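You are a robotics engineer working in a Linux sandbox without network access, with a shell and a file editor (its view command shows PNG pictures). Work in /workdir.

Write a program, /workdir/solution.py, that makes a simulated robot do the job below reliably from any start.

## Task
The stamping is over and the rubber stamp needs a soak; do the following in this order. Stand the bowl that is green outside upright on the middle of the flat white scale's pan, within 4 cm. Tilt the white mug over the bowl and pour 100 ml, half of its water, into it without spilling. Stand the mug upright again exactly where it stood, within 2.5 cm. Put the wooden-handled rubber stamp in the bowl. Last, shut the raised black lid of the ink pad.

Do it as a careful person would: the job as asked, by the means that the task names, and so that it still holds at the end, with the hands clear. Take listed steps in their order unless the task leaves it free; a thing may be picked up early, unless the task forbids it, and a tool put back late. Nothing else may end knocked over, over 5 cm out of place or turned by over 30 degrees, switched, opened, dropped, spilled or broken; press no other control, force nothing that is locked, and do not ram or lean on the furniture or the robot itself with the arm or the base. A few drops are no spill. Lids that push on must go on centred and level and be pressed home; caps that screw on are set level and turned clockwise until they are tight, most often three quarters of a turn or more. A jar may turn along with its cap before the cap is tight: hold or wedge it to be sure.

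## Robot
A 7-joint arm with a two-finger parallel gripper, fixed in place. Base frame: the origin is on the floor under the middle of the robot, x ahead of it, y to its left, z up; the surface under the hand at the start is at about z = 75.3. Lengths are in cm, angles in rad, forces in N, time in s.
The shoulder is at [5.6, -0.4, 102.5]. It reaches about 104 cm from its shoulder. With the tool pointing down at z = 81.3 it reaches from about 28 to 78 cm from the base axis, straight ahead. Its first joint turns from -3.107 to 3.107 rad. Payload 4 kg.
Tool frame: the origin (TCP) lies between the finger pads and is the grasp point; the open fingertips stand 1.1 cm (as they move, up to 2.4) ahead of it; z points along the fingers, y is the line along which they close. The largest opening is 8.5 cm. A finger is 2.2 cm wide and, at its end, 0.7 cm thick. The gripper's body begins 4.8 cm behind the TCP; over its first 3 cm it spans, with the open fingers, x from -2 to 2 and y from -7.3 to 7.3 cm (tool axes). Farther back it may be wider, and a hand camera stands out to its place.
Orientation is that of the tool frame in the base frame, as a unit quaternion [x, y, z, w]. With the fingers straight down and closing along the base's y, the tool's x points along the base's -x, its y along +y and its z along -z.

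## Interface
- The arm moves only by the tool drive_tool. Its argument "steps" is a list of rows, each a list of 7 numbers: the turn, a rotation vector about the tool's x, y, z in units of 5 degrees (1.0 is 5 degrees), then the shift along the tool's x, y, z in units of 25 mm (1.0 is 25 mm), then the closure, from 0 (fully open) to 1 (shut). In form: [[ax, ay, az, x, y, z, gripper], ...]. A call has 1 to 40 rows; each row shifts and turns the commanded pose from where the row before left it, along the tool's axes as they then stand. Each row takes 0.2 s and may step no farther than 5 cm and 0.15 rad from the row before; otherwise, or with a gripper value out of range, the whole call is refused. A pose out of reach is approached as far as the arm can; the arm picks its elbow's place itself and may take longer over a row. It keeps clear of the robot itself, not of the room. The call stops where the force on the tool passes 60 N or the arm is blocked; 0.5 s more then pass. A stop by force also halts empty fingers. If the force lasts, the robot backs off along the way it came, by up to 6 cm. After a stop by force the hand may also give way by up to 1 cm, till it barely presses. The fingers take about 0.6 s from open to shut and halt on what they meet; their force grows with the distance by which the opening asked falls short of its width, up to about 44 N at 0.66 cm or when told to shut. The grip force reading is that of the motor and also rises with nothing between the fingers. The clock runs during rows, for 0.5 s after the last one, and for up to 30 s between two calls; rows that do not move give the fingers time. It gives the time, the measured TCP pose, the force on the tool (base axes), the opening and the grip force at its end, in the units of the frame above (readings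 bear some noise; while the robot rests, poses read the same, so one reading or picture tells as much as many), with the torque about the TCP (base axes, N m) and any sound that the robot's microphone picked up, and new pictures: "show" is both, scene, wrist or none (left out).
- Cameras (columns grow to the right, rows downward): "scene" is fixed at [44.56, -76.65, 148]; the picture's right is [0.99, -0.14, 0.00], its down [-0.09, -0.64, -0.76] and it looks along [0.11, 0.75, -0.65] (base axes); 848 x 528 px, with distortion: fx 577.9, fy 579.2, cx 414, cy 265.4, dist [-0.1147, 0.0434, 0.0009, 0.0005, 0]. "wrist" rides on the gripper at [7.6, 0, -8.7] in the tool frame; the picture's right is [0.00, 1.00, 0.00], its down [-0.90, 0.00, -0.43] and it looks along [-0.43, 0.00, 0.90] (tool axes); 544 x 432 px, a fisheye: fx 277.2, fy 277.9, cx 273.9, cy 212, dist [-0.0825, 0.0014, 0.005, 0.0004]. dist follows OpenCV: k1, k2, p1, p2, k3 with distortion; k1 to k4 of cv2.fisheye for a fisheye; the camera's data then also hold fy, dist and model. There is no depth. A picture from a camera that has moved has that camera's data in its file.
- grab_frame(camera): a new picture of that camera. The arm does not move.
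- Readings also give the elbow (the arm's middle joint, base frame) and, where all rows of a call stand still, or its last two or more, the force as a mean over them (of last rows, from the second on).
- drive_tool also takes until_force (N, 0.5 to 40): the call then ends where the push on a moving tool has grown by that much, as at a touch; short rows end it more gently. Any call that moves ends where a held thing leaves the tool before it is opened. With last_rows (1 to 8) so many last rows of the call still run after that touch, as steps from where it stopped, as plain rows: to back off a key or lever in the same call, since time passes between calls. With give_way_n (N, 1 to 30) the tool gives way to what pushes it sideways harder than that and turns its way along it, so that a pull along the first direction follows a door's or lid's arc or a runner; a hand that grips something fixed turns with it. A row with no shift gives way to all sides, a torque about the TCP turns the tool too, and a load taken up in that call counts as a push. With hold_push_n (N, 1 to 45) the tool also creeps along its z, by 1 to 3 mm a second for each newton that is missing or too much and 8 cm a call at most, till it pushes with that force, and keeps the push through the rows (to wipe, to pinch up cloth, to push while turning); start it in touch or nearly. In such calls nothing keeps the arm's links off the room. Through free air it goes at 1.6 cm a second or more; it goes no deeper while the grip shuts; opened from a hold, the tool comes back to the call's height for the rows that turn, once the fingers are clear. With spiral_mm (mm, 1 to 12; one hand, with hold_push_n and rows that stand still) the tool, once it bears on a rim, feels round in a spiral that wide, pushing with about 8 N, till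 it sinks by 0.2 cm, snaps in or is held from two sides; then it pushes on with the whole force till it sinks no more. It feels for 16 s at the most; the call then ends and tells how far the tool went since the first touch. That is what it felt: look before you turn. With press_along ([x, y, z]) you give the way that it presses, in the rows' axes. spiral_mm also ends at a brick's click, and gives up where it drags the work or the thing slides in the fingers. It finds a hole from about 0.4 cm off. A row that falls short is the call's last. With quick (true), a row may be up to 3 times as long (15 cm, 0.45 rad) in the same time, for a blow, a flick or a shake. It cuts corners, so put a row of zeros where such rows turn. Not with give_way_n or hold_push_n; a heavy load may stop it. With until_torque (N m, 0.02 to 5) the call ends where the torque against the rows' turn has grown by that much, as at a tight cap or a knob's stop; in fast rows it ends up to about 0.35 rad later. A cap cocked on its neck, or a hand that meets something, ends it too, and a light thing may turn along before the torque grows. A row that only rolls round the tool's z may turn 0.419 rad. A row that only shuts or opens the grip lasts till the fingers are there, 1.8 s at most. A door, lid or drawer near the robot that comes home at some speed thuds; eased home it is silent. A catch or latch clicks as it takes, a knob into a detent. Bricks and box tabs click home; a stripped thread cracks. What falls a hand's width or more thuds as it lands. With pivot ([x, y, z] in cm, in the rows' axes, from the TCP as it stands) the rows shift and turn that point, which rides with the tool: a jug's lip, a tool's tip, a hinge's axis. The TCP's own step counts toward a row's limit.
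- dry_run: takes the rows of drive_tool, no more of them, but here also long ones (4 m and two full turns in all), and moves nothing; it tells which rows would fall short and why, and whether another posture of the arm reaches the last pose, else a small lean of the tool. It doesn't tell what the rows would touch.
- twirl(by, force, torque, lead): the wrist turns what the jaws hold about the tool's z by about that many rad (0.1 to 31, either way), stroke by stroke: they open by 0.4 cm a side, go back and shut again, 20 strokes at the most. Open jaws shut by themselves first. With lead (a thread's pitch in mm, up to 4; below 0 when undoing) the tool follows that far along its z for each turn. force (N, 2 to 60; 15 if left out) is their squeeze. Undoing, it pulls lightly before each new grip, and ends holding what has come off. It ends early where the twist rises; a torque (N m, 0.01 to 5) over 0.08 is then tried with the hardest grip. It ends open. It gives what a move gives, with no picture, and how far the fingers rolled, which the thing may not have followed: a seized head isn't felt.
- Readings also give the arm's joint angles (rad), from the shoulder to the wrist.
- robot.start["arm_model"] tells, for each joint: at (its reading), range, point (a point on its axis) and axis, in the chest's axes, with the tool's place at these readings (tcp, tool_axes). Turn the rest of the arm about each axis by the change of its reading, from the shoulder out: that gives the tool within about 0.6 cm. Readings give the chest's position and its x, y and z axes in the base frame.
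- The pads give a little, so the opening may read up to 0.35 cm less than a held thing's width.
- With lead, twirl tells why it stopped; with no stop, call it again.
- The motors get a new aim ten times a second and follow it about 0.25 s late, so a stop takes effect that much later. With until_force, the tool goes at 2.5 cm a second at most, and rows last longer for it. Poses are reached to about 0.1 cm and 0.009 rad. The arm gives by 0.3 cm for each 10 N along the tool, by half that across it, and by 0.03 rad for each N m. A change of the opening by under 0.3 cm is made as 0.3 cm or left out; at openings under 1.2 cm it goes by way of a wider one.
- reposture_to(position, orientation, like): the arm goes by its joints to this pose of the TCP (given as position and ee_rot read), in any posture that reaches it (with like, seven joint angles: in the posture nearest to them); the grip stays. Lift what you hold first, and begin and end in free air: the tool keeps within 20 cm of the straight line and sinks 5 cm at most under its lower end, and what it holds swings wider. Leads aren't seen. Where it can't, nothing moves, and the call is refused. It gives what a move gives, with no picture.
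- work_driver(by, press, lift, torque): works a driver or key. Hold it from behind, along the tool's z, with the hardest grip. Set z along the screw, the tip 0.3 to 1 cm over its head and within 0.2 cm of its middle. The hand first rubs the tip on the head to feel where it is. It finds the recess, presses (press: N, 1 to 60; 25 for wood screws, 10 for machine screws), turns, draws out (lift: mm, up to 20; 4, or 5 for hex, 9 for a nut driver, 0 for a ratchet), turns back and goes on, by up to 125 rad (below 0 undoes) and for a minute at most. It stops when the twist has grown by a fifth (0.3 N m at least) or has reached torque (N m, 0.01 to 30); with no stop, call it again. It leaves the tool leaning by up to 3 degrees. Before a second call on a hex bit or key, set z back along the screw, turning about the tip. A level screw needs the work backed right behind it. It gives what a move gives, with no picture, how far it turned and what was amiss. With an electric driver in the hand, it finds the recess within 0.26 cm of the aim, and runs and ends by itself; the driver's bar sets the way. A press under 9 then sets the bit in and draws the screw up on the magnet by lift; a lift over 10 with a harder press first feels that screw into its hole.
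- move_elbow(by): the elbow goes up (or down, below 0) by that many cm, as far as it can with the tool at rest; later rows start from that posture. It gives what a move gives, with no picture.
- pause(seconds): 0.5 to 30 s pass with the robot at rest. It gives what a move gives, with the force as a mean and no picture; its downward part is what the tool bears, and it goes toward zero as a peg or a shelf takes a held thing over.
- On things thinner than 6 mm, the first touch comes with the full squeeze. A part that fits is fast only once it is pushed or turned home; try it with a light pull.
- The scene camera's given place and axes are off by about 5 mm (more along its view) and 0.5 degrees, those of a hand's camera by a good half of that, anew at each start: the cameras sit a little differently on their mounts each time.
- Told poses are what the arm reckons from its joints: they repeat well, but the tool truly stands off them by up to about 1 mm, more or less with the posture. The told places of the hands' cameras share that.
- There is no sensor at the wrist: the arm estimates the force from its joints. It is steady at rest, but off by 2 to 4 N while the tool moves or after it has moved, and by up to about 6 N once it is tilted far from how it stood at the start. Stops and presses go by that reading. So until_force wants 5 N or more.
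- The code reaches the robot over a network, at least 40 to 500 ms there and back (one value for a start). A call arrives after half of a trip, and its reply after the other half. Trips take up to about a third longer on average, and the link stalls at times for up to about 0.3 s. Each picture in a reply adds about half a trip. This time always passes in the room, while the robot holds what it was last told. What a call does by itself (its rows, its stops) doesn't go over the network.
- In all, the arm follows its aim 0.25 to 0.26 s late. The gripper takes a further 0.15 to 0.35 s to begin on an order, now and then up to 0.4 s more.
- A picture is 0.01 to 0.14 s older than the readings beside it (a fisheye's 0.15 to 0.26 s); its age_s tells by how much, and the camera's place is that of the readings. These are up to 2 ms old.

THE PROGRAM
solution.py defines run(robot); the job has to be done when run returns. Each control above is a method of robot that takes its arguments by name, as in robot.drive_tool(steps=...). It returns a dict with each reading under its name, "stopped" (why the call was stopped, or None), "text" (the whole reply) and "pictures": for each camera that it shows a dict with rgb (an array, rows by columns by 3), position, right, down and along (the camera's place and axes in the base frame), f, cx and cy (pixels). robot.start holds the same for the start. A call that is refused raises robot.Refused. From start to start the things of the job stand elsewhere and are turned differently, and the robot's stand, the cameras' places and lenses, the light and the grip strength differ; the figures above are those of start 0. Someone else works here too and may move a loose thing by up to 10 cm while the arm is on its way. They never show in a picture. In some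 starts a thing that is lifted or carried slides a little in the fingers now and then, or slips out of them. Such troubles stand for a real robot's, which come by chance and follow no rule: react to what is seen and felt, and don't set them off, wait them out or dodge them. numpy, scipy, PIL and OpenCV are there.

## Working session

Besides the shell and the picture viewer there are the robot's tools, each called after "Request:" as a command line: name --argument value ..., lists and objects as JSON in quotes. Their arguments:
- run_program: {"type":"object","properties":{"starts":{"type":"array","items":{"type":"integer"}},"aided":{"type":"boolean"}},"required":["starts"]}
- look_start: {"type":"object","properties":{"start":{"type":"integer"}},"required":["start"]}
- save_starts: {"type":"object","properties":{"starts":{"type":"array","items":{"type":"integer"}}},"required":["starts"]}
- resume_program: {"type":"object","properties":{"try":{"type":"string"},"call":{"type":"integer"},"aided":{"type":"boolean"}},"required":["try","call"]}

Start 0 reads:
time: 0.0
position: [33.2, -31.85, 104.33]
ee_rot: [-0.001, 1.0, -0.001, 0.001]
ft_force: [0.0, 0.0, 0.0]
torque: [0.0, 0.0, 0.0]
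grip_width: 8.53
gripper_force: 0.1
joint angles: [-0.85, 0.272, 0.021, 1.546, -0.005, 1.321, -2.267]
elbow: [13.11, -8.91, 142.98]
chest position: [0.01, -0.0, 102.48]
chest axes: [[1.0, -0.0004, 0.0], [0.0004, 1.0, 0.0], [0.0, 0.0, 1.0]]
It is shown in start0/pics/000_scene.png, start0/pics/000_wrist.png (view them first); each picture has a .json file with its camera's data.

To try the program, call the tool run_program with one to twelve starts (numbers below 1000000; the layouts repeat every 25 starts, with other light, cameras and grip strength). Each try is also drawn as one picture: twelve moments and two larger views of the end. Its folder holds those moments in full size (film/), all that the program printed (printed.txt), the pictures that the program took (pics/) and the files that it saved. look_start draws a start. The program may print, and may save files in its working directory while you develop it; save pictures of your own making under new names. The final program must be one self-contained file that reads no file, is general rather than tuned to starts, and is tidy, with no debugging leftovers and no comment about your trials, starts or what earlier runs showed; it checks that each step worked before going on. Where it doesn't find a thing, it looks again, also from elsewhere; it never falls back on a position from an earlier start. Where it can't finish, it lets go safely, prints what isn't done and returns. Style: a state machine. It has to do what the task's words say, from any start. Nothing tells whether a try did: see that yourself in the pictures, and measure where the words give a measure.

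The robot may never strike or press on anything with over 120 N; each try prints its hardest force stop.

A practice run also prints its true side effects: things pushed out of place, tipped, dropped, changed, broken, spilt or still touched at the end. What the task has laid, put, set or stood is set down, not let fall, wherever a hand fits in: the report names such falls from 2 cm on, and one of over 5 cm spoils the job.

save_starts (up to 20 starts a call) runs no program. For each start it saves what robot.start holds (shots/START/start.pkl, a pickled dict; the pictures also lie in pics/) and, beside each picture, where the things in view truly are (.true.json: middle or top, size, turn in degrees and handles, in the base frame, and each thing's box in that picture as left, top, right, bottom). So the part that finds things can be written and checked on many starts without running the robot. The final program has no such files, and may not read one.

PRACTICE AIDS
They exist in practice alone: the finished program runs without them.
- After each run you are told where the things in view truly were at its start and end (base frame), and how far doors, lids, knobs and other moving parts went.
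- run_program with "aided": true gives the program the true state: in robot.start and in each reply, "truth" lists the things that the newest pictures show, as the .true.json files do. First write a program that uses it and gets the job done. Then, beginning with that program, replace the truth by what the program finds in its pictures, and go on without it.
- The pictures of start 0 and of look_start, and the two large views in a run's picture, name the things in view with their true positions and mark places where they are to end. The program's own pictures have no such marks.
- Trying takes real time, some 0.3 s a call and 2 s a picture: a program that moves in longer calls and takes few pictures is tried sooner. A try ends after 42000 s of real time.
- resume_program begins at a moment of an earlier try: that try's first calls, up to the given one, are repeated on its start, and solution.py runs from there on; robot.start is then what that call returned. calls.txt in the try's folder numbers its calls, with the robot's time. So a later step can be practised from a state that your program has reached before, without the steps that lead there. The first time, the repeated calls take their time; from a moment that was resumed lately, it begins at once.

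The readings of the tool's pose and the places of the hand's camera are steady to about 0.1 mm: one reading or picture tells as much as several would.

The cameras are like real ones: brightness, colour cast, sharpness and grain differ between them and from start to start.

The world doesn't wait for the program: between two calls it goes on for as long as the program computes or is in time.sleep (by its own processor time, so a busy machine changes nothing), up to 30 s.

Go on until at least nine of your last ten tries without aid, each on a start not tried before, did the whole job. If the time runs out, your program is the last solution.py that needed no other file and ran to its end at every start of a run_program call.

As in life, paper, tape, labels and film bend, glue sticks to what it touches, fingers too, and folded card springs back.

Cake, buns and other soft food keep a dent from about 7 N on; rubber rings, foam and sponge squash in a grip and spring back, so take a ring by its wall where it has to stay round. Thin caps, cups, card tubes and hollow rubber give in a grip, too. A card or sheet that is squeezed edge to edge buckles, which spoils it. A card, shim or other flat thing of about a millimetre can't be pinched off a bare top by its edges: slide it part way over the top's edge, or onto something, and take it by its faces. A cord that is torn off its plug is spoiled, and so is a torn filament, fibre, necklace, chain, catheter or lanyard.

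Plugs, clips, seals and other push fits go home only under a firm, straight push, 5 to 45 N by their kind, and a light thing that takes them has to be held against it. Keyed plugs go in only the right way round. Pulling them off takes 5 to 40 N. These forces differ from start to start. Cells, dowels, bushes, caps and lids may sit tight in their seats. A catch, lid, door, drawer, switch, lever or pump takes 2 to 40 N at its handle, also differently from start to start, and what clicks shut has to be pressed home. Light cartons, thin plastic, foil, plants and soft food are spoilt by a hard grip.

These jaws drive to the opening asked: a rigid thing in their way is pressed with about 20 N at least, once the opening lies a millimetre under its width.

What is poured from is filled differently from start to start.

```bash
cd /workdir && ls -laR . | head -50 && cat start0/pics/*.json; nproc; free -g; python3 -V; pip list 2>/dev/null
```

```text
.:
total 16
drwxr-xr-x  4 agent agent 4096 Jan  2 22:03 .
drwxr-xr-x 22 root  root  4096 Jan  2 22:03 ..
drwxr-xr-x  2 agent agent 4096 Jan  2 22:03 pics
drwxr-xr-x  3 agent agent 4096 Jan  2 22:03 start0

./pics:
total 8
drwxr-xr-x 2 agent agent 4096 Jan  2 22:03 .
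drwxr-xr-x 4 agent agent 4096 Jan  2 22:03 ..

./start0:
total 12
drwxr-xr-x 3 agent agent 4096 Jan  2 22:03 .
drwxr-xr-x 4 agent agent 4096 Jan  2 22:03 ..
drwxr-xr-x 2 agent agent 4096 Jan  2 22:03 pics

./start0/pics:
total 904
drwxr-xr-x 2 agent agent   4096 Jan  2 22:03 .
drwxr-xr-x 3 agent agent   4096 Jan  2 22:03 ..
-rw-r--r-- 1 agent agent    274 Jan  1  1970 000_scene.json
-rw-r--r-- 1 agent agent 617795 Jan  1  1970 000_scene.png
-rw-r--r-- 1 agent agent    269 Jan  1  1970 000_wrist.json
-rw-r--r-- 1 agent agent 288182 Jan  1  1970 000_wrist.png
{"position": [44.56, -76.65, 148.0], "right": [0.9898, -0.1424, 0.0], "down": [-0.0923, -0.6417, -0.7614], "along": [0.1084, 0.7536, -0.6483], "f": 577.9, "cx": 414.0, "cy": 265.4, "fy": 579.2, "dist": [-0.1147, 0.0434, 0.0009, 0.0005, 0], "model": "radial", "age_s": 0.068}{"position": [25.42, -31.75, 113.0], "right": [-0.0021, 1.0, -0.0031], "down": [0.9027, 0.0032, 0.4303], "along": [0.4304, -0.002, -0.9027], "f": 277.2, "cx": 273.9, "cy": 212.0, "fy": 277.9, "dist": [-0.0825, 0.0014, 0.005, 0.0004], "model": "fisheye", "age_s": 0.207}2
               total        used        free      shared  buff/cache   available
Mem:               3           0           3           0           0           3
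Swap:              0           0           0
Python 3.13.15
```

View /workdir/start0/pics/000_scene.png

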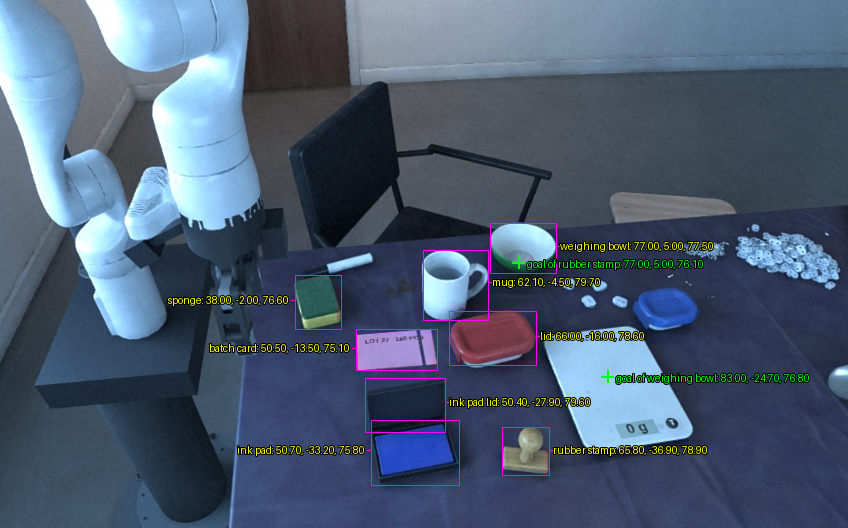

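View /workdir/start0/pics/000_wrist.png

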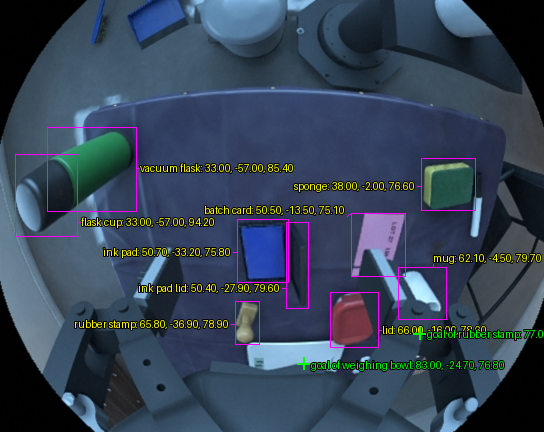

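Request:
save_starts --starts '[0,1,2,3,4,5,6,7,8,9,10,11,12]'

```text
shots/0: start.pkl, pics/000_scene.true.json, pics/000_wrist.true.json
shots/1: start.pkl, pics/000_scene.true.json, pics/000_wrist.true.json
shots/2: start.pkl, pics/000_scene.true.json, pics/000_wrist.true.json
shots/3: start.pkl, pics/000_scene.true.json, pics/000_wrist.true.json
shots/4: start.pkl, pics/000_scene.true.json, pics/000_wrist.true.json
shots/5: start.pkl, pics/000_scene.true.json, pics/000_wrist.true.json
shots/6: start.pkl, pics/000_scene.true.json, pics/000_wrist.true.json
shots/7: start.pkl, pics/000_scene.true.json, pics/000_wrist.true.json
shots/8: start.pkl, pics/000_scene.true.json, pics/000_wrist.true.json
shots/9: start.pkl, pics/000_scene.true.json, pics/000_wrist.true.json
shots/10: start.pkl, pics/000_scene.true.json, pics/000_wrist.true.json
shots/11: start.pkl, pics/000_scene.true.json, pics/000_wrist.true.json
shots/12: start.pkl, pics/000_scene.true.json, pics/000_wrist.true.json
```

Request:
save_starts --starts '[13,14,15,16,17,18,19,20,21,22,23,24]'

```text
shots/13: start.pkl, pics/000_scene.true.json, pics/000_wrist.true.json
shots/14: start.pkl, pics/000_scene.true.json, pics/000_wrist.true.json
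shots/15: start.pkl, pics/000_scene.true.json, pics/000_wrist.true.json
shots/16: start.pkl, pics/000_scene.true.json, pics/000_wrist.true.json
shots/17: start.pkl, pics/000_scene.true.json, pics/000_wrist.true.json
shots/18: start.pkl, pics/000_scene.true.json, pics/000_wrist.true.json
shots/19: start.pkl, pics/000_scene.true.json, pics/000_wrist.true.json
shots/20: start.pkl, pics/000_scene.true.json, pics/000_wrist.true.json
shots/21: start.pkl, pics/000_scene.true.json, pics/000_wrist.true.json
shots/22: start.pkl, pics/000_scene.true.json, pics/000_wrist.true.json
shots/23: start.pkl, pics/000_scene.true.json, pics/000_wrist.true.json
shots/24: start.pkl, pics/000_scene.true.json, pics/000_wrist.true.json
```

```bash
cd /workdir && python3 -c "
import pickle
s=pickle.load(open('shots/0/start.pkl','rb'))
for k,v in s.items():
    if k=='pictures':
        for c,p in v.items(): print(c,{a:(b.shape if hasattr(b,'shape') else b) for a,b in p.items()})
    else: print(k,':',v)
"; cat shots/0/pics/000_scene.true.json; echo; cat shots/0/pics/000_wrist.true.json
```

```text
stopped : None
text : time: 0.0
position: [33.2, -31.85, 104.33]
ee_rot: [-0.001, 1.0, -0.001, 0.001]
ft_force: [0.0, 0.0, 0.0]
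torque: [0.0, 0.0, 0.0]
grip_width: 8.53
gripper_force: 0.1
joint angles: [-0.85, 0.272, 0.021, 1.546, -0.005, 1.321, -2.267]
elbow: [13.11, -8.91, 142.98]
chest position: [0.01, -0.0, 102.48]
chest axes: [[1.0, -0.0004, 0.0], [0.0004, 1.0, 0.0], [0.0, 0.0, 1.0]]
time : 0.0
position : [33.2, -31.85, 104.33]
ee_rot : [-0.001, 1.0, -0.001, 0.001]
ft_force : [0.0, 0.0, 0.0]
torque : [0.0, 0.0, 0.0]
grip_width : 8.53
gripper_force : 0.1
joint angles : [-0.85, 0.272, 0.021, 1.546, -0.005, 1.321, -2.267]
elbow : [13.11, -8.91, 142.98]
chest position : [0.01, -0.0, 102.48]
chest axes : [[1.0, -0.0004, 0.0], [0.0004, 1.0, 0.0], [0.0, 0.0, 1.0]]
scene {'position': (3,), 'right': (3,), 'down': (3,), 'along': (3,), 'f': 577.9, 'cx': 414.0, 'cy': 265.4, 'fy': 579.2, 'dist': (5,), 'model': 'radial', 'age_s': 0.068, 'rgb': (528, 848, 3)}
wrist {'position': (3,), 'right': (3,), 'down': (3,), 'along': (3,), 'f': 277.2, 'cx': 273.9, 'cy': 212.0, 'fy': 277.9, 'dist': (4,), 'model': 'fisheye', 'age_s': 0.207, 'rgb': (432, 544, 3)}
arm_model : {'at': [-0.85032, 0.27245, 0.02129, 1.54601, -0.00576, 1.32121, -2.26683], 'range': [[-3.05433, 3.05433], [-2.19911, 2.19911], [-3.05433, 3.05433], [0.03491, 2.53073], [-3.05433, 3.05433], [-2.04204, 2.04204], [-3.05433, 3.05433]], 'point': [[6.0, 0.0, -12.84], [5.6, -0.35, 0.0], [8.85, -5.03, 20.26], [13.08, -8.87, 40.52], [26.56, -23.94, 35.4], [33.18, -31.79, 32.81], [33.21, -31.8, 16.06]], 'axis': [[0.0, 0.0, 1.0], [0.7515, 0.6598, 0.0], [-0.1776, 0.2023, -0.9631], [0.7648, 0.6443, -0.0057], [-0.6235, 0.7423, 0.2452], [0.7657, 0.6432, -0.0002], [-0.001, 0.0015, 1.0]], 'slides': [False, False, False, False, False, False, False], 'tcp': [33.22, -31.82, 1.86], 'tool_axes': [[-1.0, -0.0027, -0.001], [-0.0027, 1.0, -0.0015], [0.001, -0.0015, -1.0]]}
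{"time_s": 0.0, "things": [{"name": "weighing bowl", "centre": [77.0, 5.0, 77.5], "size": [12.5, 12.3, 5.0], "yaw": 180.0, "tilt": 0, "foot_top_z": [75.0, 80.0], "box": [490, 223, 556, 273]}, {"name": "table scale pan", "top": [83.0, -24.7, 76.8], "size": [14.6, 14.0], "yaw": 0.0}, {"name": "mug", "centre": [62.1, -4.5, 79.7], "size": [11.6, 7.8, 9.5], "yaw": 5.0, "tilt": 0, "foot_top_z": [75.0, 84.5], "handles": [[67.4, -4.0, 80.5]], "box": [423, 250, 488, 320]}, {"name": "rubber stamp", "centre": [65.8, -36.9, 78.9], "size": [6.2, 3.2, 7.8], "yaw": 164.0, "tilt": 0, "foot_top_z": [75.0, 82.8], "handles": [[65.8, -36.9, 81.1]], "box": [502, 427, 549, 475]}, {"name": "ink pad lid", "centre": [50.4, -27.9, 79.6], "handles": [[50.4, -27.6, 83.2]], "moves": "turns", "axis": [-1.0, -0.07, 0.0], "pivot": [50.5, -29.5, 76.2], "now": 100.0, "shut_open": [0.0, 180.0], "box": [365, 378, 445, 432]}, {"name": "flask cup", "centre": [33.0, -57.0, 94.2], "size": [6.8, 6.6, 5.6], "yaw": 180.0, "tilt": 0, "foot_top_z": [91.4, 97.0]}, {"name": "vacuum flask", "centre": [33.0, -57.0, 85.4], "size": [7.0, 7.0, 20.8], "yaw": 180.0, "tilt": 0, "foot_top_z": [75.0, 95.8]}, {"name": "ink pad", "centre": [50.7, -33.2, 75.8], "size": [11.0, 7.2, 1.6], "yaw": 4.0, "tilt": 0, "foot_top_z": [75.0, 76.6], "box": [371, 420, 459, 485]}, {"name": "batch card", "centre": [50.5, -13.5, 75.1], "size": [12.7, 7.6, 0.1], "yaw": -2.0, "tilt": 0, "foot_top_z": [75.0, 75.1], "box": [356, 329, 437, 370]}, {"name": "sponge", "centre": [38.0, -2.0, 76.6], "corners": [[35.8, -6.9, 76.7], [41.7, -5.9, 75.3], [40.2, 2.9, 75.3], [34.3, 1.9, 75.3]], "top_z": 78.2, "box": [295, 275, 341, 329]}, {"name": "lid", "centre": [66.0, -16.0, 78.6], "size": [13.0, 8.5, 1.7], "yaw": -172.0, "tilt": 0, "foot_top_z": [77.8, 79.5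], "box": [449, 311, 536, 365]}]}
{"time_s": 0.0, "things": [{"name": "weighing bowl", "centre": [77.0, 5.0, 77.5], "size": [12.5, 12.3, 5.0], "yaw": 180.0, "tilt": 0, "foot_top_z": [75.0, 80.0]}, {"name": "table scale pan", "top": [83.0, -24.7, 76.8], "size": [14.6, 14.0], "yaw": 0.0}, {"name": "mug", "centre": [62.1, -4.5, 79.7], "size": [11.6, 7.8, 9.5], "yaw": 5.0, "tilt": 0, "foot_top_z": [75.0, 84.5], "handles": [[67.4, -4.0, 80.5]], "box": [398, 267, 446, 319]}, {"name": "rubber stamp", "centre": [65.8, -36.9, 78.9], "size": [6.2, 3.2, 7.8], "yaw": 164.0, "tilt": 0, "foot_top_z": [75.0, 82.8], "handles": [[65.8, -36.9, 81.1]], "box": [235, 301, 259, 344]}, {"name": "ink pad lid", "centre": [50.4, -27.9, 79.6], "handles": [[50.4, -27.6, 83.2]], "moves": "turns", "axis": [-1.0, -0.07, 0.0], "pivot": [50.5, -29.5, 76.2], "now": 100.0, "shut_open": [0.0, 180.0], "box": [286, 222, 308, 308]}, {"name": "flask cup", "centre": [33.0, -57.0, 94.2], "size": [6.8, 6.6, 5.6], "yaw": 180.0, "tilt": 0, "foot_top_z": [91.4, 97.0], "box": [15, 154, 77, 236]}, {"name": "vacuum flask", "centre": [33.0, -57.0, 85.4], "size": [7.0, 7.0, 20.8], "yaw": 180.0, "tilt": 0, "foot_top_z": [75.0, 95.8], "box": [47, 127, 136, 211]}, {"name": "ink pad", "centre": [50.7, -33.2, 75.8], "size": [11.0, 7.2, 1.6], "yaw": 4.0, "tilt": 0, "foot_top_z": [75.0, 76.6], "box": [237, 219, 288, 282]}, {"name": "batch card", "centre": [50.5, -13.5, 75.1], "size": [12.7, 7.6, 0.1], "yaw": -2.0, "tilt": 0, "foot_top_z": [75.0, 75.1], "box": [351, 213, 405, 276]}, {"name": "sponge", "centre": [38.0, -2.0, 76.6], "corners": [[35.8, -6.9, 76.7], [41.7, -5.9, 75.3], [40.2, 2.9, 75.3], [34.3, 1.9, 75.3]], "top_z": 78.2, "box": [421, 158, 475, 210]}, {"name": "lid", "centre": [66.0, -16.0, 78.6], "size": [13.0, 8.5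, 1.7], "yaw": -172.0, "tilt": 0, "foot_top_z": [77.8, 79.5], "box": [330, 292, 378, 347]}]}
```

```bash
cd /workdir && mkdir -p tmp && cat > tmp/mont.py <<'E'
import sys,cv2,numpy as np
def mont(files,out,cols=2,scale=1.0,labels=None):
    ims=[]
    for i,f in enumerate(files):
        im=cv2.imread(f) if isinstance(f,str) else f
        im=cv2.resize(im,None,fx=scale,fy=scale,interpolation=cv2.INTER_AREA if scale<1 else cv2.INTER_CUBIC)
        lab=labels[i] if labels else (f if isinstance(f,str) else str(i))
        cv2.putText(im,str(lab),(4,14),0,0.5,(0,255,255),1)
        ims.append(im)
    H=max(i.shape[0] for i in ims);W=max(i.shape[1] for i in ims)
    rows=(len(ims)+cols-1)//cols
    o=np.zeros((rows*H,cols*W,3),np.uint8)
    for k,i in enumerate(ims):
        o[k//cols*H:k//cols*H+i.shape[0],k%cols*W:k%cols*W+i.shape[1]]=i
    cv2.imwrite(out,o)
if __name__=='__main__':
    mont(sys.argv[4:],sys.argv[1],int(sys.argv[2]),float(sys.argv[3]))
E
for g in 0 1 2 3; do python3 tmp/mont.py tmp/m$g.png 2 1 $(for i in 1 2 3 4 5 6; do echo shots/$((g*6+i))/pics/000_scene.png; done); done
python3 - <<'E'
import json,pickle
for s in range(25):
    st=pickle.load(open(f'shots/{s}/start.pkl','rb'))
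    T={}
    for c in ('scene','wrist'):
        for t in json.load(open(f'shots/{s}/pics/000_{c}.true.json'))['things']: T[t['name']]=t
    print(s,'tcp',st['position'],'chest',st['chest position'],'cam',st['pictures']['scene']['position'].round(0),st['pictures']['scene']['rgb'].shape,st['pictures']['wrist']['rgb'].shape)
    for n in ('weighing bowl','table scale pan','mug','rubber stamp','ink pad','ink pad lid'):
        t=T.get(n)
        if t is None: print('   ',n,None); continue
        print('   ',n,t.get('centre',t.get('top')),t.get('size'),t.get('yaw'),t.get('foot_top_z',''),t.get('handles',''),t.get('now',''),t.get('axis',''),t.get('pivot',''))
    print('    others',[k for k in T if k not in ('weighing bowl','table scale pan','mug','rubber stamp','ink pad','ink pad lid')])
E
```

```text
0 tcp [33.2, -31.85, 104.33] chest [0.01, -0.0, 102.48] cam [ 45. -77. 148.] (528, 848, 3) (432, 544, 3)
    weighing bowl [77.0, 5.0, 77.5] [12.5, 12.3, 5.0] 180.0 [75.0, 80.0]    
    table scale pan [83.0, -24.7, 76.8] [14.6, 14.0] 0.0     
    mug [62.1, -4.5, 79.7] [11.6, 7.8, 9.5] 5.0 [75.0, 84.5] [[67.4, -4.0, 80.5]]   
    rubber stamp [65.8, -36.9, 78.9] [6.2, 3.2, 7.8] 164.0 [75.0, 82.8] [[65.8, -36.9, 81.1]]   
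    ink pad [50.7, -33.2, 75.8] [11.0, 7.2, 1.6] 4.0 [75.0, 76.6]    
    ink pad lid [50.4, -27.9, 79.6] None None  [[50.4, -27.6, 83.2]] 100.0 [-1.0, -0.07, 0.0] [50.5, -29.5, 76.2]
    others ['flask cup', 'vacuum flask', 'batch card', 'sponge', 'lid']
1 tcp [38.45, -21.68, 112.64] chest [-0.0, -0.0, 102.48] cam [ 71.  40. 156.] (528, 848, 3) (432, 544, 3)
    weighing bowl [72.0, 5.0, 77.5] [12.5, 12.3, 5.0] 180.0 [75.0, 80.0]    
    table scale pan [78.0, -24.7, 76.8] [14.6, 14.0] 0.0     
    mug [56.2, 2.0, 79.7] [11.6, 7.8, 9.5] 180.0 [75.0, 84.5] [[50.9, 2.0, 80.5]]   
    rubber stamp [55.7, -53.9, 78.9] [6.2, 3.2, 7.8] 22.0 [75.0, 82.8] [[55.7, -53.9, 81.1]]   
    ink pad [45.7, -33.2, 75.8] [11.0, 7.2, 1.6] 4.0 [75.0, 76.6]    
    ink pad lid [45.4, -27.9, 79.6] None None  [[45.4, -27.6, 83.2]] 100.0 [-1.0, -0.07, 0.0] [45.5, -29.5, 76.2]
    others ['batch card', 'lid', 'flask cup', 'sponge', 'sample box']
2 tcp [50.21, -9.76, 106.38] chest [0.01, 0.0, 102.49] cam [113.  27. 135.] (528, 848, 3) (432, 544, 3)
    weighing bowl [72.0, 5.0, 77.5] [12.5, 12.3, 5.0] 180.0 [75.0, 80.0]    
    table scale pan [78.0, -24.7, 76.8] [14.6, 14.0] 0.0     
    mug [56.2, 2.0, 79.7] [11.6, 7.8, 9.5] 180.0 [75.0, 84.5] [[50.9, 2.0, 80.5]]   
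    rubber stamp [64.8, -33.9, 78.9] [6.2, 3.2, 7.8] 132.0 [75.0, 82.8] [[64.8, -33.9, 81.1]]   
    ink pad [45.7, -33.2, 75.8] [11.0, 7.2, 1.6] 4.0 [75.0, 76.6]    
    ink pad lid [45.4, -27.9, 79.6] None None  [[45.4, -27.6, 83.2]] 100.0 [-1.0, -0.07, 0.0] [45.5, -29.5, 76.2]
    others ['lid', 'batch card', 'sample box', 'sponge', 'marker pen', 'marker cap', 'fitted cord lock slider', 'finished cord lock']
3 tcp [38.19, -25.57, 110.57] chest [-0.01, 0.01, 102.49] cam [ 73.  25. 165.] (528, 848, 3) (432, 544, 3)
    weighing bowl [77.0, 0.0, 77.5] [12.5, 12.3, 5.0] 180.0 [75.0, 80.0]    
    table scale pan [83.0, -29.7, 76.8] [14.6, 14.0] 0.0     
    mug [61.2, -3.0, 79.7] [11.6, 7.8, 9.5] 180.0 [75.0, 84.5] [[55.8, -3.0, 80.5]]   
    rubber stamp [47.7, -52.5, 78.9] [6.2, 3.2, 7.8] -173.0 [75.0, 82.8] [[47.7, -52.5, 81.1]]   
    ink pad [50.7, -38.2, 75.8] [11.0, 7.2, 1.6] 4.0 [75.0, 76.6]    
    ink pad lid [50.4, -32.9, 79.6] None None  [[50.3, -32.6, 83.2]] 100.0 [-1.0, -0.07, 0.0] [50.5, -34.5, 76.2]
    others ['batch card', 'sponge', 'flask cup', 'lid', 'marker cap']
4 tcp [45.97, 0.46, 106.08] chest [-0.0, 0.02, 102.48] cam [ 50. -90. 138.] (528, 848, 3) (432, 544, 3)
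    weighing bowl [77.0, 5.0, 77.5] [12.5, 12.3, 5.0] 180.0 [75.0, 80.0]    
    table scale pan [83.0, -24.7, 76.8] [14.6, 14.0] 0.0     
    mug [61.2, 2.0, 79.7] [11.6, 7.8, 9.5] 180.0 [75.0, 84.5] [[55.9, 2.0, 80.5]]   
    rubber stamp [75.7, -42.7, 78.9] [6.2, 3.2, 7.8] -22.0 [75.0, 82.8] [[75.7, -42.7, 81.1]]   
    ink pad None
    ink pad lid [50.4, -27.9, 79.6] None None  [[50.4, -27.6, 83.2]] 100.0 [-1.0, -0.07, 0.0] [50.5, -29.5, 76.2]
    others ['sponge', 'marker pen', 'marker cap', 'batch card', 'lid', 'sample box']
5 tcp [31.59, 32.34, 103.59] chest [-0.02, 0.02, 102.48] cam [ 60. -54. 156.] (528, 848, 3) (432, 544, 3)
    weighing bowl [90.0, 8.0, 77.5] [12.5, 12.3, 5.0] 90.0 [75.0, 80.0]    
    table scale pan [60.3, 2.0, 76.8] [14.6, 14.0] -90.0     
    mug [87.0, 23.8, 79.7] [11.6, 7.8, 9.5] 90.0 [75.0, 84.5] [[87.0, 29.2, 80.5]]   
    rubber stamp [36.6, 1.9, 78.9] [6.2, 3.2, 7.8] 88.0 [75.0, 82.8] [[36.6, 1.9, 81.1]]   
    ink pad [51.8, 34.3, 75.8] [11.0, 7.2, 1.6] -86.0 [75.0, 76.6]    
    ink pad lid [57.1, 34.6, 79.6] None None  [[57.5, 34.7, 83.2]] 100.0 [-0.07, 1.0, 0.0] [55.5, 34.5, 76.2]
    others ['flask cup', 'vacuum flask']
6 tcp [44.2, -12.61, 113.07] chest [0.02, 0.0, 102.47] cam [ 88. -51. 159.] (528, 848, 3) (432, 544, 3)
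    weighing bowl [72.0, 5.0, 77.5] [12.5, 12.3, 5.0] 180.0 [75.0, 80.0]    
    table scale pan [78.0, -24.7, 76.8] [14.6, 14.0] 0.0     
    mug [51.5, -3.7, 79.7] [11.6, 7.8, 9.5] 173.0 [75.0, 84.5] [[46.2, -3.0, 80.5]]   
    rubber stamp [58.3, -26.2, 78.9] [6.2, 3.2, 7.8] 37.0 [75.0, 82.8] [[58.3, -26.2, 81.1]]   
    ink pad [45.7, -33.2, 75.8] [11.0, 7.2, 1.6] 4.0 [75.0, 76.6]    
    ink pad lid [45.4, -27.9, 79.6] None None  [[45.4, -27.6, 83.2]] 100.0 [-1.0, -0.07, 0.0] [45.5, -29.5, 76.2]
    others ['batch card', 'lid', 'sponge', 'marker pen', 'marker cap']
7 tcp [44.24, 9.66, 105.0] chest [-0.02, -0.01, 102.47] cam [ 81. -87. 142.] (528, 848, 3) (432, 544, 3)
    weighing bowl [82.0, 5.0, 77.5] [12.5, 12.3, 5.0] 180.0 [75.0, 80.0]    
    table scale pan [88.0, -24.7, 76.8] [14.6, 14.0] 0.0     
    mug [66.2, -4.8, 79.7] [11.6, 7.8, 9.5] 5.0 [75.0, 84.5] [[71.5, -4.3, 80.5]]   
    rubber stamp [53.3, -42.9, 78.9] [6.2, 3.2, 7.8] 20.0 [75.0, 82.8] [[53.3, -42.9, 81.1]]   
    ink pad None
    ink pad lid [55.4, -27.9, 79.6] None None  [[55.4, -27.6, 83.2]] 100.0 [-1.0, -0.07, 0.0] [55.5, -29.5, 76.2]
    others ['marker cap', 'marker pen', 'sponge', 'batch card']
8 tcp [25.0, -28.13, 113.34] chest [0.01, 0.01, 102.49] cam [ 74.   5. 139.] (528, 848, 3) (432, 544, 3)
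    weighing bowl [58.0, -50.9, 77.5] [12.5, 12.3, 5.0] 135.0 [75.0, 80.0]    
    table scale pan [41.2, -76.2, 76.8] [14.6, 14.0] -45.0     
    mug [44.7, -41.9, 79.7] [11.6, 7.8, 9.5] 135.0 [75.0, 84.5] [[40.9, -38.1, 80.5]]   
    rubber stamp [25.0, -73.4, 78.9] [6.2, 3.2, 7.8] -126.0 [75.0, 82.8] [[25.0, -73.4, 81.1]]   
    ink pad None
    ink pad lid [15.9, -55.4, 79.6] None None  [[16.1, -55.1, 83.2]] 100.0 [-0.75, 0.66, 0.0] [14.8, -56.6, 76.2]
    others ['sponge', 'marker cap', 'marker pen', 'batch card']
9 tcp [42.28, 17.56, 105.11] chest [0.01, -0.01, 102.46] cam [ 70.  44. 155.] (528, 848, 3) (432, 544, 3)
    weighing bowl [82.0, 5.0, 77.5] [12.5, 12.3, 5.0] 180.0 [75.0, 80.0]    
    table scale pan [88.0, -24.7, 76.8] [14.6, 14.0] 0.0     
    mug [66.2, 2.0, 79.7] [11.6, 7.8, 9.5] 180.0 [75.0, 84.5] [[60.9, 2.0, 80.5]]   
    rubber stamp [71.8, -39.3, 78.9] [6.2, 3.2, 7.8] 72.0 [75.0, 82.8] [[71.8, -39.3, 81.1]]   
    ink pad None
    ink pad lid [55.4, -27.9, 79.6] None None  [[55.4, -27.6, 83.2]] 100.0 [-1.0, -0.07, 0.0] [55.5, -29.5, 76.2]
    others ['marker cap', 'marker pen', 'sponge']
10 tcp [25.43, -38.31, 104.93] chest [-0.01, 0.0, 102.49] cam [ 53.  33. 165.] (528, 848, 3) (432, 544, 3)
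    weighing bowl [72.0, 5.0, 77.5] [12.5, 12.3, 5.0] 180.0 [75.0, 80.0]    
    table scale pan [78.0, -24.7, 76.8] [14.6, 14.0] 0.0     
    mug [56.2, 2.0, 79.7] [11.6, 7.8, 9.5] 180.0 [75.0, 84.5] [[50.9, 2.0, 80.5]]   
    rubber stamp [70.9, -53.9, 78.9] [6.2, 3.2, 7.8] -155.0 [75.0, 82.8] [[70.9, -53.9, 81.1]]   
    ink pad [45.7, -33.2, 75.8] [11.0, 7.2, 1.6] 4.0 [75.0, 76.6]    
    ink pad lid [45.4, -27.9, 79.6] None None  [[45.4, -27.6, 83.2]] 100.0 [-1.0, -0.07, 0.0] [45.5, -29.5, 76.2]
    others ['flask cup', 'vacuum flask', 'batch card']
11 tcp [50.54, -19.96, 104.16] chest [-0.0, 0.0, 102.49] cam [ 76. -83. 152.] (528, 848, 3) (432, 544, 3)
    weighing bowl [72.0, 5.0, 77.5] [12.5, 12.3, 5.0] 180.0 [75.0, 80.0]    
    table scale pan [78.0, -24.7, 76.8] [14.6, 14.0] 0.0     
    mug [56.2, 2.0, 79.7] [11.6, 7.8, 9.5] 180.0 [75.0, 84.5] [[50.9, 2.0, 80.5]]   
    rubber stamp [64.4, -48.5, 78.9] [6.2, 3.2, 7.8] 143.0 [75.0, 82.8] [[64.4, -48.5, 81.1]]   
    ink pad [45.7, -33.2, 75.8] [11.0, 7.2, 1.6] 4.0 [75.0, 76.6]    
    ink pad lid [45.4, -27.9, 79.6] None None  [[45.4, -27.6, 83.2]] 100.0 [-1.0, -0.07, 0.0] [45.5, -29.5, 76.2]
    others ['lid', 'sample box', 'batch card', 'sponge', 'table scale', 'marker pen', 'marker cap', 'fitted cord lock slider', 'finished cord lock']
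12 tcp [41.89, 18.93, 109.96] chest [0.01, -0.01, 102.48] cam [130.  36. 145.] (528, 848, 3) (432, 544, 3)
    weighing bowl [90.0, 8.0, 77.5] [12.5, 12.3, 5.0] 90.0 [75.0, 80.0]    
    table scale pan [60.3, 2.0, 76.8] [14.6, 14.0] -90.0     
    mug [81.3, 29.4, 79.7] [11.6, 7.8, 9.5] 94.0 [75.0, 84.5] [[80.9, 34.8, 80.5]]   
    rubber stamp [42.1, 0.3, 78.9] [6.2, 3.2, 7.8] -178.0 [75.0, 82.8] [[42.1, 0.3, 81.1]]   
    ink pad [51.8, 34.3, 75.8] [11.0, 7.2, 1.6] -86.0 [75.0, 76.6]    
    ink pad lid [57.1, 34.6, 79.6] None None  [[57.5, 34.7, 83.2]] 100.0 [-0.07, 1.0, 0.0] [55.5, 34.5, 76.2]
    others ['flask cup', 'table scale tare button', 'lid', 'table scale', 'sample box', 'vacuum flask']
13 tcp [37.65, 0.46, 112.48] chest [-0.0, 0.0, 102.47] cam [ 94.  68. 158.] (528, 848, 3) (432, 544, 3)
    weighing bowl [90.0, 8.0, 77.5] [12.5, 12.3, 5.0] 90.0 [75.0, 80.0]    
    table scale pan [60.3, 2.0, 76.8] [14.6, 14.0] -90.0     
    mug [87.0, 23.8, 79.7] [11.6, 7.8, 9.5] 90.0 [75.0, 84.5] [[87.0, 29.2, 80.5]]   
    rubber stamp [33.0, 7.2, 78.9] [6.2, 3.2, 7.8] 19.0 [75.0, 82.8] [[33.0, 7.2, 81.1]]   
    ink pad None
    ink pad lid [57.1, 34.6, 79.6] None None  [[57.5, 34.7, 83.2]] 100.0 [-0.07, 1.0, 0.0] [55.5, 34.5, 76.2]
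    others ['table scale tare button', 'table scale']
14 tcp [34.93, 29.87, 105.17] chest [-0.0, -0.01, 102.47] cam [109. -19. 162.] (528, 848, 3) (432, 544, 3)
    weighing bowl [90.0, 8.0, 77.5] [12.5, 12.3, 5.0] 90.0 [75.0, 80.0]    
    table scale pan [60.3, 2.0, 76.8] [14.6, 14.0] -90.0     
    mug [87.0, 23.8, 79.7] [11.6, 7.8, 9.5] 90.0 [75.0, 84.5] [[87.0, 29.2, 80.5]]   
    rubber stamp [42.8, -0.8, 78.9] [6.2, 3.2, 7.8] 73.0 [75.0, 82.8] [[42.8, -0.8, 81.1]]   
    ink pad [51.9, 34.2, 75.8] [11.0, 7.2, 1.6] -86.0 [75.0, 76.6]    
    ink pad lid [57.1, 34.6, 79.6] None None  [[57.5, 34.6, 83.2]] 100.0 [-0.07, 1.0, 0.0] [55.5, 34.5, 76.2]
    others ['flask cup', 'vacuum flask', 'lid']
15 tcp [40.71, -21.47, 111.41] chest [0.0, 0.01, 102.5] cam [102.  28. 153.] (528, 848, 3) (432, 544, 3)
    weighing bowl [77.0, 5.0, 77.5] [12.5, 12.3, 5.0] 180.0 [75.0, 80.0]    
    table scale pan [83.0, -24.7, 76.8] [14.6, 14.0] 0.0     
    mug [61.2, 2.0, 79.7] [11.6, 7.8, 9.5] 180.0 [75.0, 84.5] [[55.9, 2.0, 80.5]]   
    rubber stamp [77.0, -44.2, 78.9] [6.2, 3.2, 7.8] -15.0 [75.0, 82.8] [[77.0, -44.2, 81.1]]   
    ink pad [50.7, -33.2, 75.8] [11.0, 7.2, 1.6] 4.0 [75.0, 76.6]    
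    ink pad lid [50.4, -27.9, 79.6] None None  [[50.4, -27.6, 83.2]] 100.0 [-1.0, -0.07, 0.0] [50.5, -29.5, 76.2]
    others ['batch card', 'sponge', 'flask cup', 'lid']
16 tcp [44.92, 9.85, 106.42] chest [-0.02, 0.0, 102.49] cam [ 57. -84. 158.] (528, 848, 3) (432, 544, 3)
    weighing bowl [77.0, 5.0, 77.5] [12.5, 12.3, 5.0] 180.0 [75.0, 80.0]    
    table scale pan [83.0, -24.7, 76.8] [14.6, 14.0] 0.0     
    mug [61.2, 2.0, 79.7] [11.6, 7.8, 9.5] 180.0 [75.0, 84.5] [[55.9, 2.0, 80.5]]   
    rubber stamp [67.8, -50.6, 78.9] [6.2, 3.2, 7.8] -133.0 [75.0, 82.8] [[67.8, -50.6, 81.1]]   
    ink pad None
    ink pad lid [50.4, -27.9, 79.6] None None  [[50.4, -27.6, 83.2]] 100.0 [-1.0, -0.07, 0.0] [50.5, -29.5, 76.2]
    others ['marker pen', 'marker cap', 'sponge', 'batch card', 'lid', 'sample box']
17 tcp [45.96, -1.43, 107.95] chest [0.02, -0.01, 102.49] cam [ 77.  47. 147.] (528, 848, 3) (432, 544, 3)
    weighing bowl [77.0, 5.0, 77.5] [12.5, 12.3, 5.0] 180.0 [75.0, 80.0]    
    table scale pan [83.0, -24.7, 76.8] [14.6, 14.0] 0.0     
    mug [61.2, 2.0, 79.7] [11.6, 7.8, 9.5] 180.0 [75.0, 84.5] [[55.9, 2.0, 80.5]]   
    rubber stamp [58.6, -56.1, 78.9] [6.2, 3.2, 7.8] 7.0 [75.0, 82.8] [[58.6, -56.1, 81.1]]   
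    ink pad None
    ink pad lid [50.4, -27.9, 79.6] None None  [[50.4, -27.6, 83.2]] 100.0 [-1.0, -0.07, 0.0] [50.5, -29.5, 76.2]
    others ['sponge', 'marker pen', 'marker cap', 'batch card', 'lid', 'sample box']
18 tcp [36.26, -10.11, 114.36] chest [0.0, -0.02, 102.48] cam [ 65.  56. 142.] (528, 848, 3) (432, 544, 3)
    weighing bowl [77.0, 5.0, 77.5] [12.5, 12.3, 5.0] 180.0 [75.0, 80.0]    
    table scale pan [83.0, -24.7, 76.8] [14.6, 14.0] 0.0     
    mug [61.2, 2.0, 79.7] [11.6, 7.8, 9.5] 180.0 [75.0, 84.5] [[55.9, 2.0, 80.5]]   
    rubber stamp [48.4, -24.0, 78.9] [6.2, 3.2, 7.8] -13.0 [75.0, 82.8] [[48.4, -24.0, 81.1]]   
    ink pad None
    ink pad lid [50.4, -27.9, 79.6] None None  [[50.4, -27.6, 83.2]] 100.0 [-1.0, -0.07, 0.0] [50.5, -29.5, 76.2]
    others ['sponge', 'marker cap', 'batch card', 'marker pen']
19 tcp [45.95, -1.86, 109.44] chest [-0.01, 0.0, 102.46] cam [106. -73. 134.] (528, 848, 3) (432, 544, 3)
    weighing bowl [82.0, 5.0, 77.5] [12.5, 12.3, 5.0] 180.0 [75.0, 80.0]    
    table scale pan [88.0, -24.7, 76.8] [14.6, 14.0] 0.0     
    mug [66.0, -3.7, 79.7] [11.6, 7.8, 9.5] -7.0 [75.0, 84.5] [[71.3, -4.4, 80.5]]   
    rubber stamp [72.8, -36.1, 78.9] [6.2, 3.2, 7.8] 9.0 [75.0, 82.8] [[72.8, -36.1, 81.1]]   
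    ink pad None
    ink pad lid [55.4, -27.9, 79.6] None None  [[55.4, -27.6, 83.2]] 100.0 [-1.0, -0.07, 0.0] [55.5, -29.5, 76.2]
    others ['sponge', 'marker cap', 'marker pen', 'batch card', 'lid', 'sample box']
20 tcp [46.63, -27.93, 107.02] chest [0.01, 0.03, 102.46] cam [120. -37. 153.] (528, 848, 3) (432, 544, 3)
    weighing bowl [72.0, 0.0, 77.5] [12.5, 12.3, 5.0] 180.0 [75.0, 80.0]    
    table scale pan [78.0, -29.7, 76.8] [14.6, 14.0] 0.0     
    mug [52.7, -9.2, 79.7] [11.6, 7.8, 9.5] 173.0 [75.0, 84.5] [[47.4, -8.6, 80.5]]   
    rubber stamp [58.3, -60.2, 78.9] [6.2, 3.2, 7.8] -170.0 [75.0, 82.8] [[58.3, -60.2, 81.1]]   
    ink pad [45.7, -38.2, 75.8] [11.0, 7.2, 1.6] 4.0 [75.0, 76.6]    
    ink pad lid [45.4, -32.9, 79.6] None None  [[45.3, -32.6, 83.2]] 100.0 [-1.0, -0.07, 0.0] [45.5, -34.5, 76.2]
    others ['lid', 'batch card', 'sponge', 'flask cup', 'table scale', 'marker pen']
21 tcp [44.03, 13.27, 103.6] chest [-0.0, 0.02, 102.48] cam [ 21.  88. 139.] (528, 848, 3) (432, 544, 3)
    weighing bowl [90.0, 8.0, 77.5] [12.5, 12.3, 5.0] 90.0 [75.0, 80.0]    
    table scale pan [60.3, 2.0, 76.8] [14.6, 14.0] -90.0     
    mug [87.0, 23.8, 79.7] [11.6, 7.8, 9.5] 90.0 [75.0, 84.5] [[87.0, 29.2, 80.5]]   
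    rubber stamp [37.8, 1.1, 78.9] [6.2, 3.2, 7.8] 23.0 [75.0, 82.8] [[37.8, 1.1, 81.1]]   
    ink pad [51.8, 34.3, 75.8] [11.0, 7.2, 1.6] -86.0 [75.0, 76.6]    
    ink pad lid [57.1, 34.6, 79.6] None None  [[57.5, 34.7, 83.2]] 100.0 [-0.07, 1.0, 0.0] [55.5, 34.5, 76.2]
    others ['table scale tare button', 'table scale', 'lid', 'sample box', 'flask cup', 'batch card']
22 tcp [34.47, -23.68, 109.39] chest [0.02, -0.01, 102.49] cam [101.  39. 144.] (528, 848, 3) (432, 544, 3)
    weighing bowl [77.0, 5.0, 77.5] [12.5, 12.3, 5.0] 180.0 [75.0, 80.0]    
    table scale pan [83.0, -24.7, 76.8] [14.6, 14.0] 0.0     
    mug [60.4, -3.4, 79.7] [11.6, 7.8, 9.5] -175.0 [75.0, 84.5] [[55.1, -3.8, 80.5]]   
    rubber stamp [69.6, -56.5, 78.9] [6.2, 3.2, 7.8] 173.0 [75.0, 82.8] [[69.6, -56.5, 81.1]]   
    ink pad [50.8, -33.1, 75.8] [11.0, 7.2, 1.6] 4.0 [75.0, 76.6]    
    ink pad lid [50.4, -27.9, 79.6] None None  [[50.4, -27.5, 83.2]] 100.0 [-1.0, -0.07, 0.0] [50.5, -29.5, 76.2]
    others ['flask cup', 'batch card', 'sponge', 'vacuum flask', 'lid']
23 tcp [45.06, -30.37, 103.54] chest [0.0, -0.01, 102.48] cam [115.  10. 154.] (528, 848, 3) (432, 544, 3)
    weighing bowl [77.0, 5.0, 77.5] [12.5, 12.3, 5.0] 180.0 [75.0, 80.0]    
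    table scale pan [83.0, -24.7, 76.8] [14.6, 14.0] 0.0     
    mug [61.2, 2.0, 79.7] [11.6, 7.8, 9.5] 180.0 [75.0, 84.5] [[55.9, 2.0, 80.5]]   
    rubber stamp [73.9, -47.9, 78.9] [6.2, 3.2, 7.8] -51.0 [75.0, 82.8] [[73.9, -47.9, 81.1]]   
    ink pad [50.7, -33.2, 75.8] [11.0, 7.2, 1.6] 4.0 [75.0, 76.6]    
    ink pad lid [50.4, -27.9, 79.6] None None  [[50.4, -27.6, 83.2]] 100.0 [-1.0, -0.07, 0.0] [50.5, -29.5, 76.2]
    others ['flask cup', 'batch card', 'vacuum flask', 'lid', 'sponge']
24 tcp [44.47, 7.56, 109.7] chest [0.0, 0.0, 102.48] cam [ 95. -69. 142.] (528, 848, 3) (432, 544, 3)
    weighing bowl [77.0, 5.0, 77.5] [12.5, 12.3, 5.0] 180.0 [75.0, 80.0]    
    table scale pan [83.0, -24.7, 76.8] [14.6, 14.0] 0.0     
    mug [61.2, 2.0, 79.7] [11.6, 7.8, 9.5] 180.0 [75.0, 84.5] [[55.9, 2.0, 80.5]]   
    rubber stamp [61.5, -30.2, 78.9] [6.2, 3.2, 7.8] -24.0 [75.0, 82.8] [[61.5, -30.2, 81.1]]   
    ink pad None
    ink pad lid [50.4, -27.9, 79.6] None None  [[50.4, -27.6, 83.2]] 100.0 [-1.0, -0.07, 0.0] [50.5, -29.5, 76.2]
    others ['marker pen', 'marker cap', 'sponge', 'batch card', 'lid']
```

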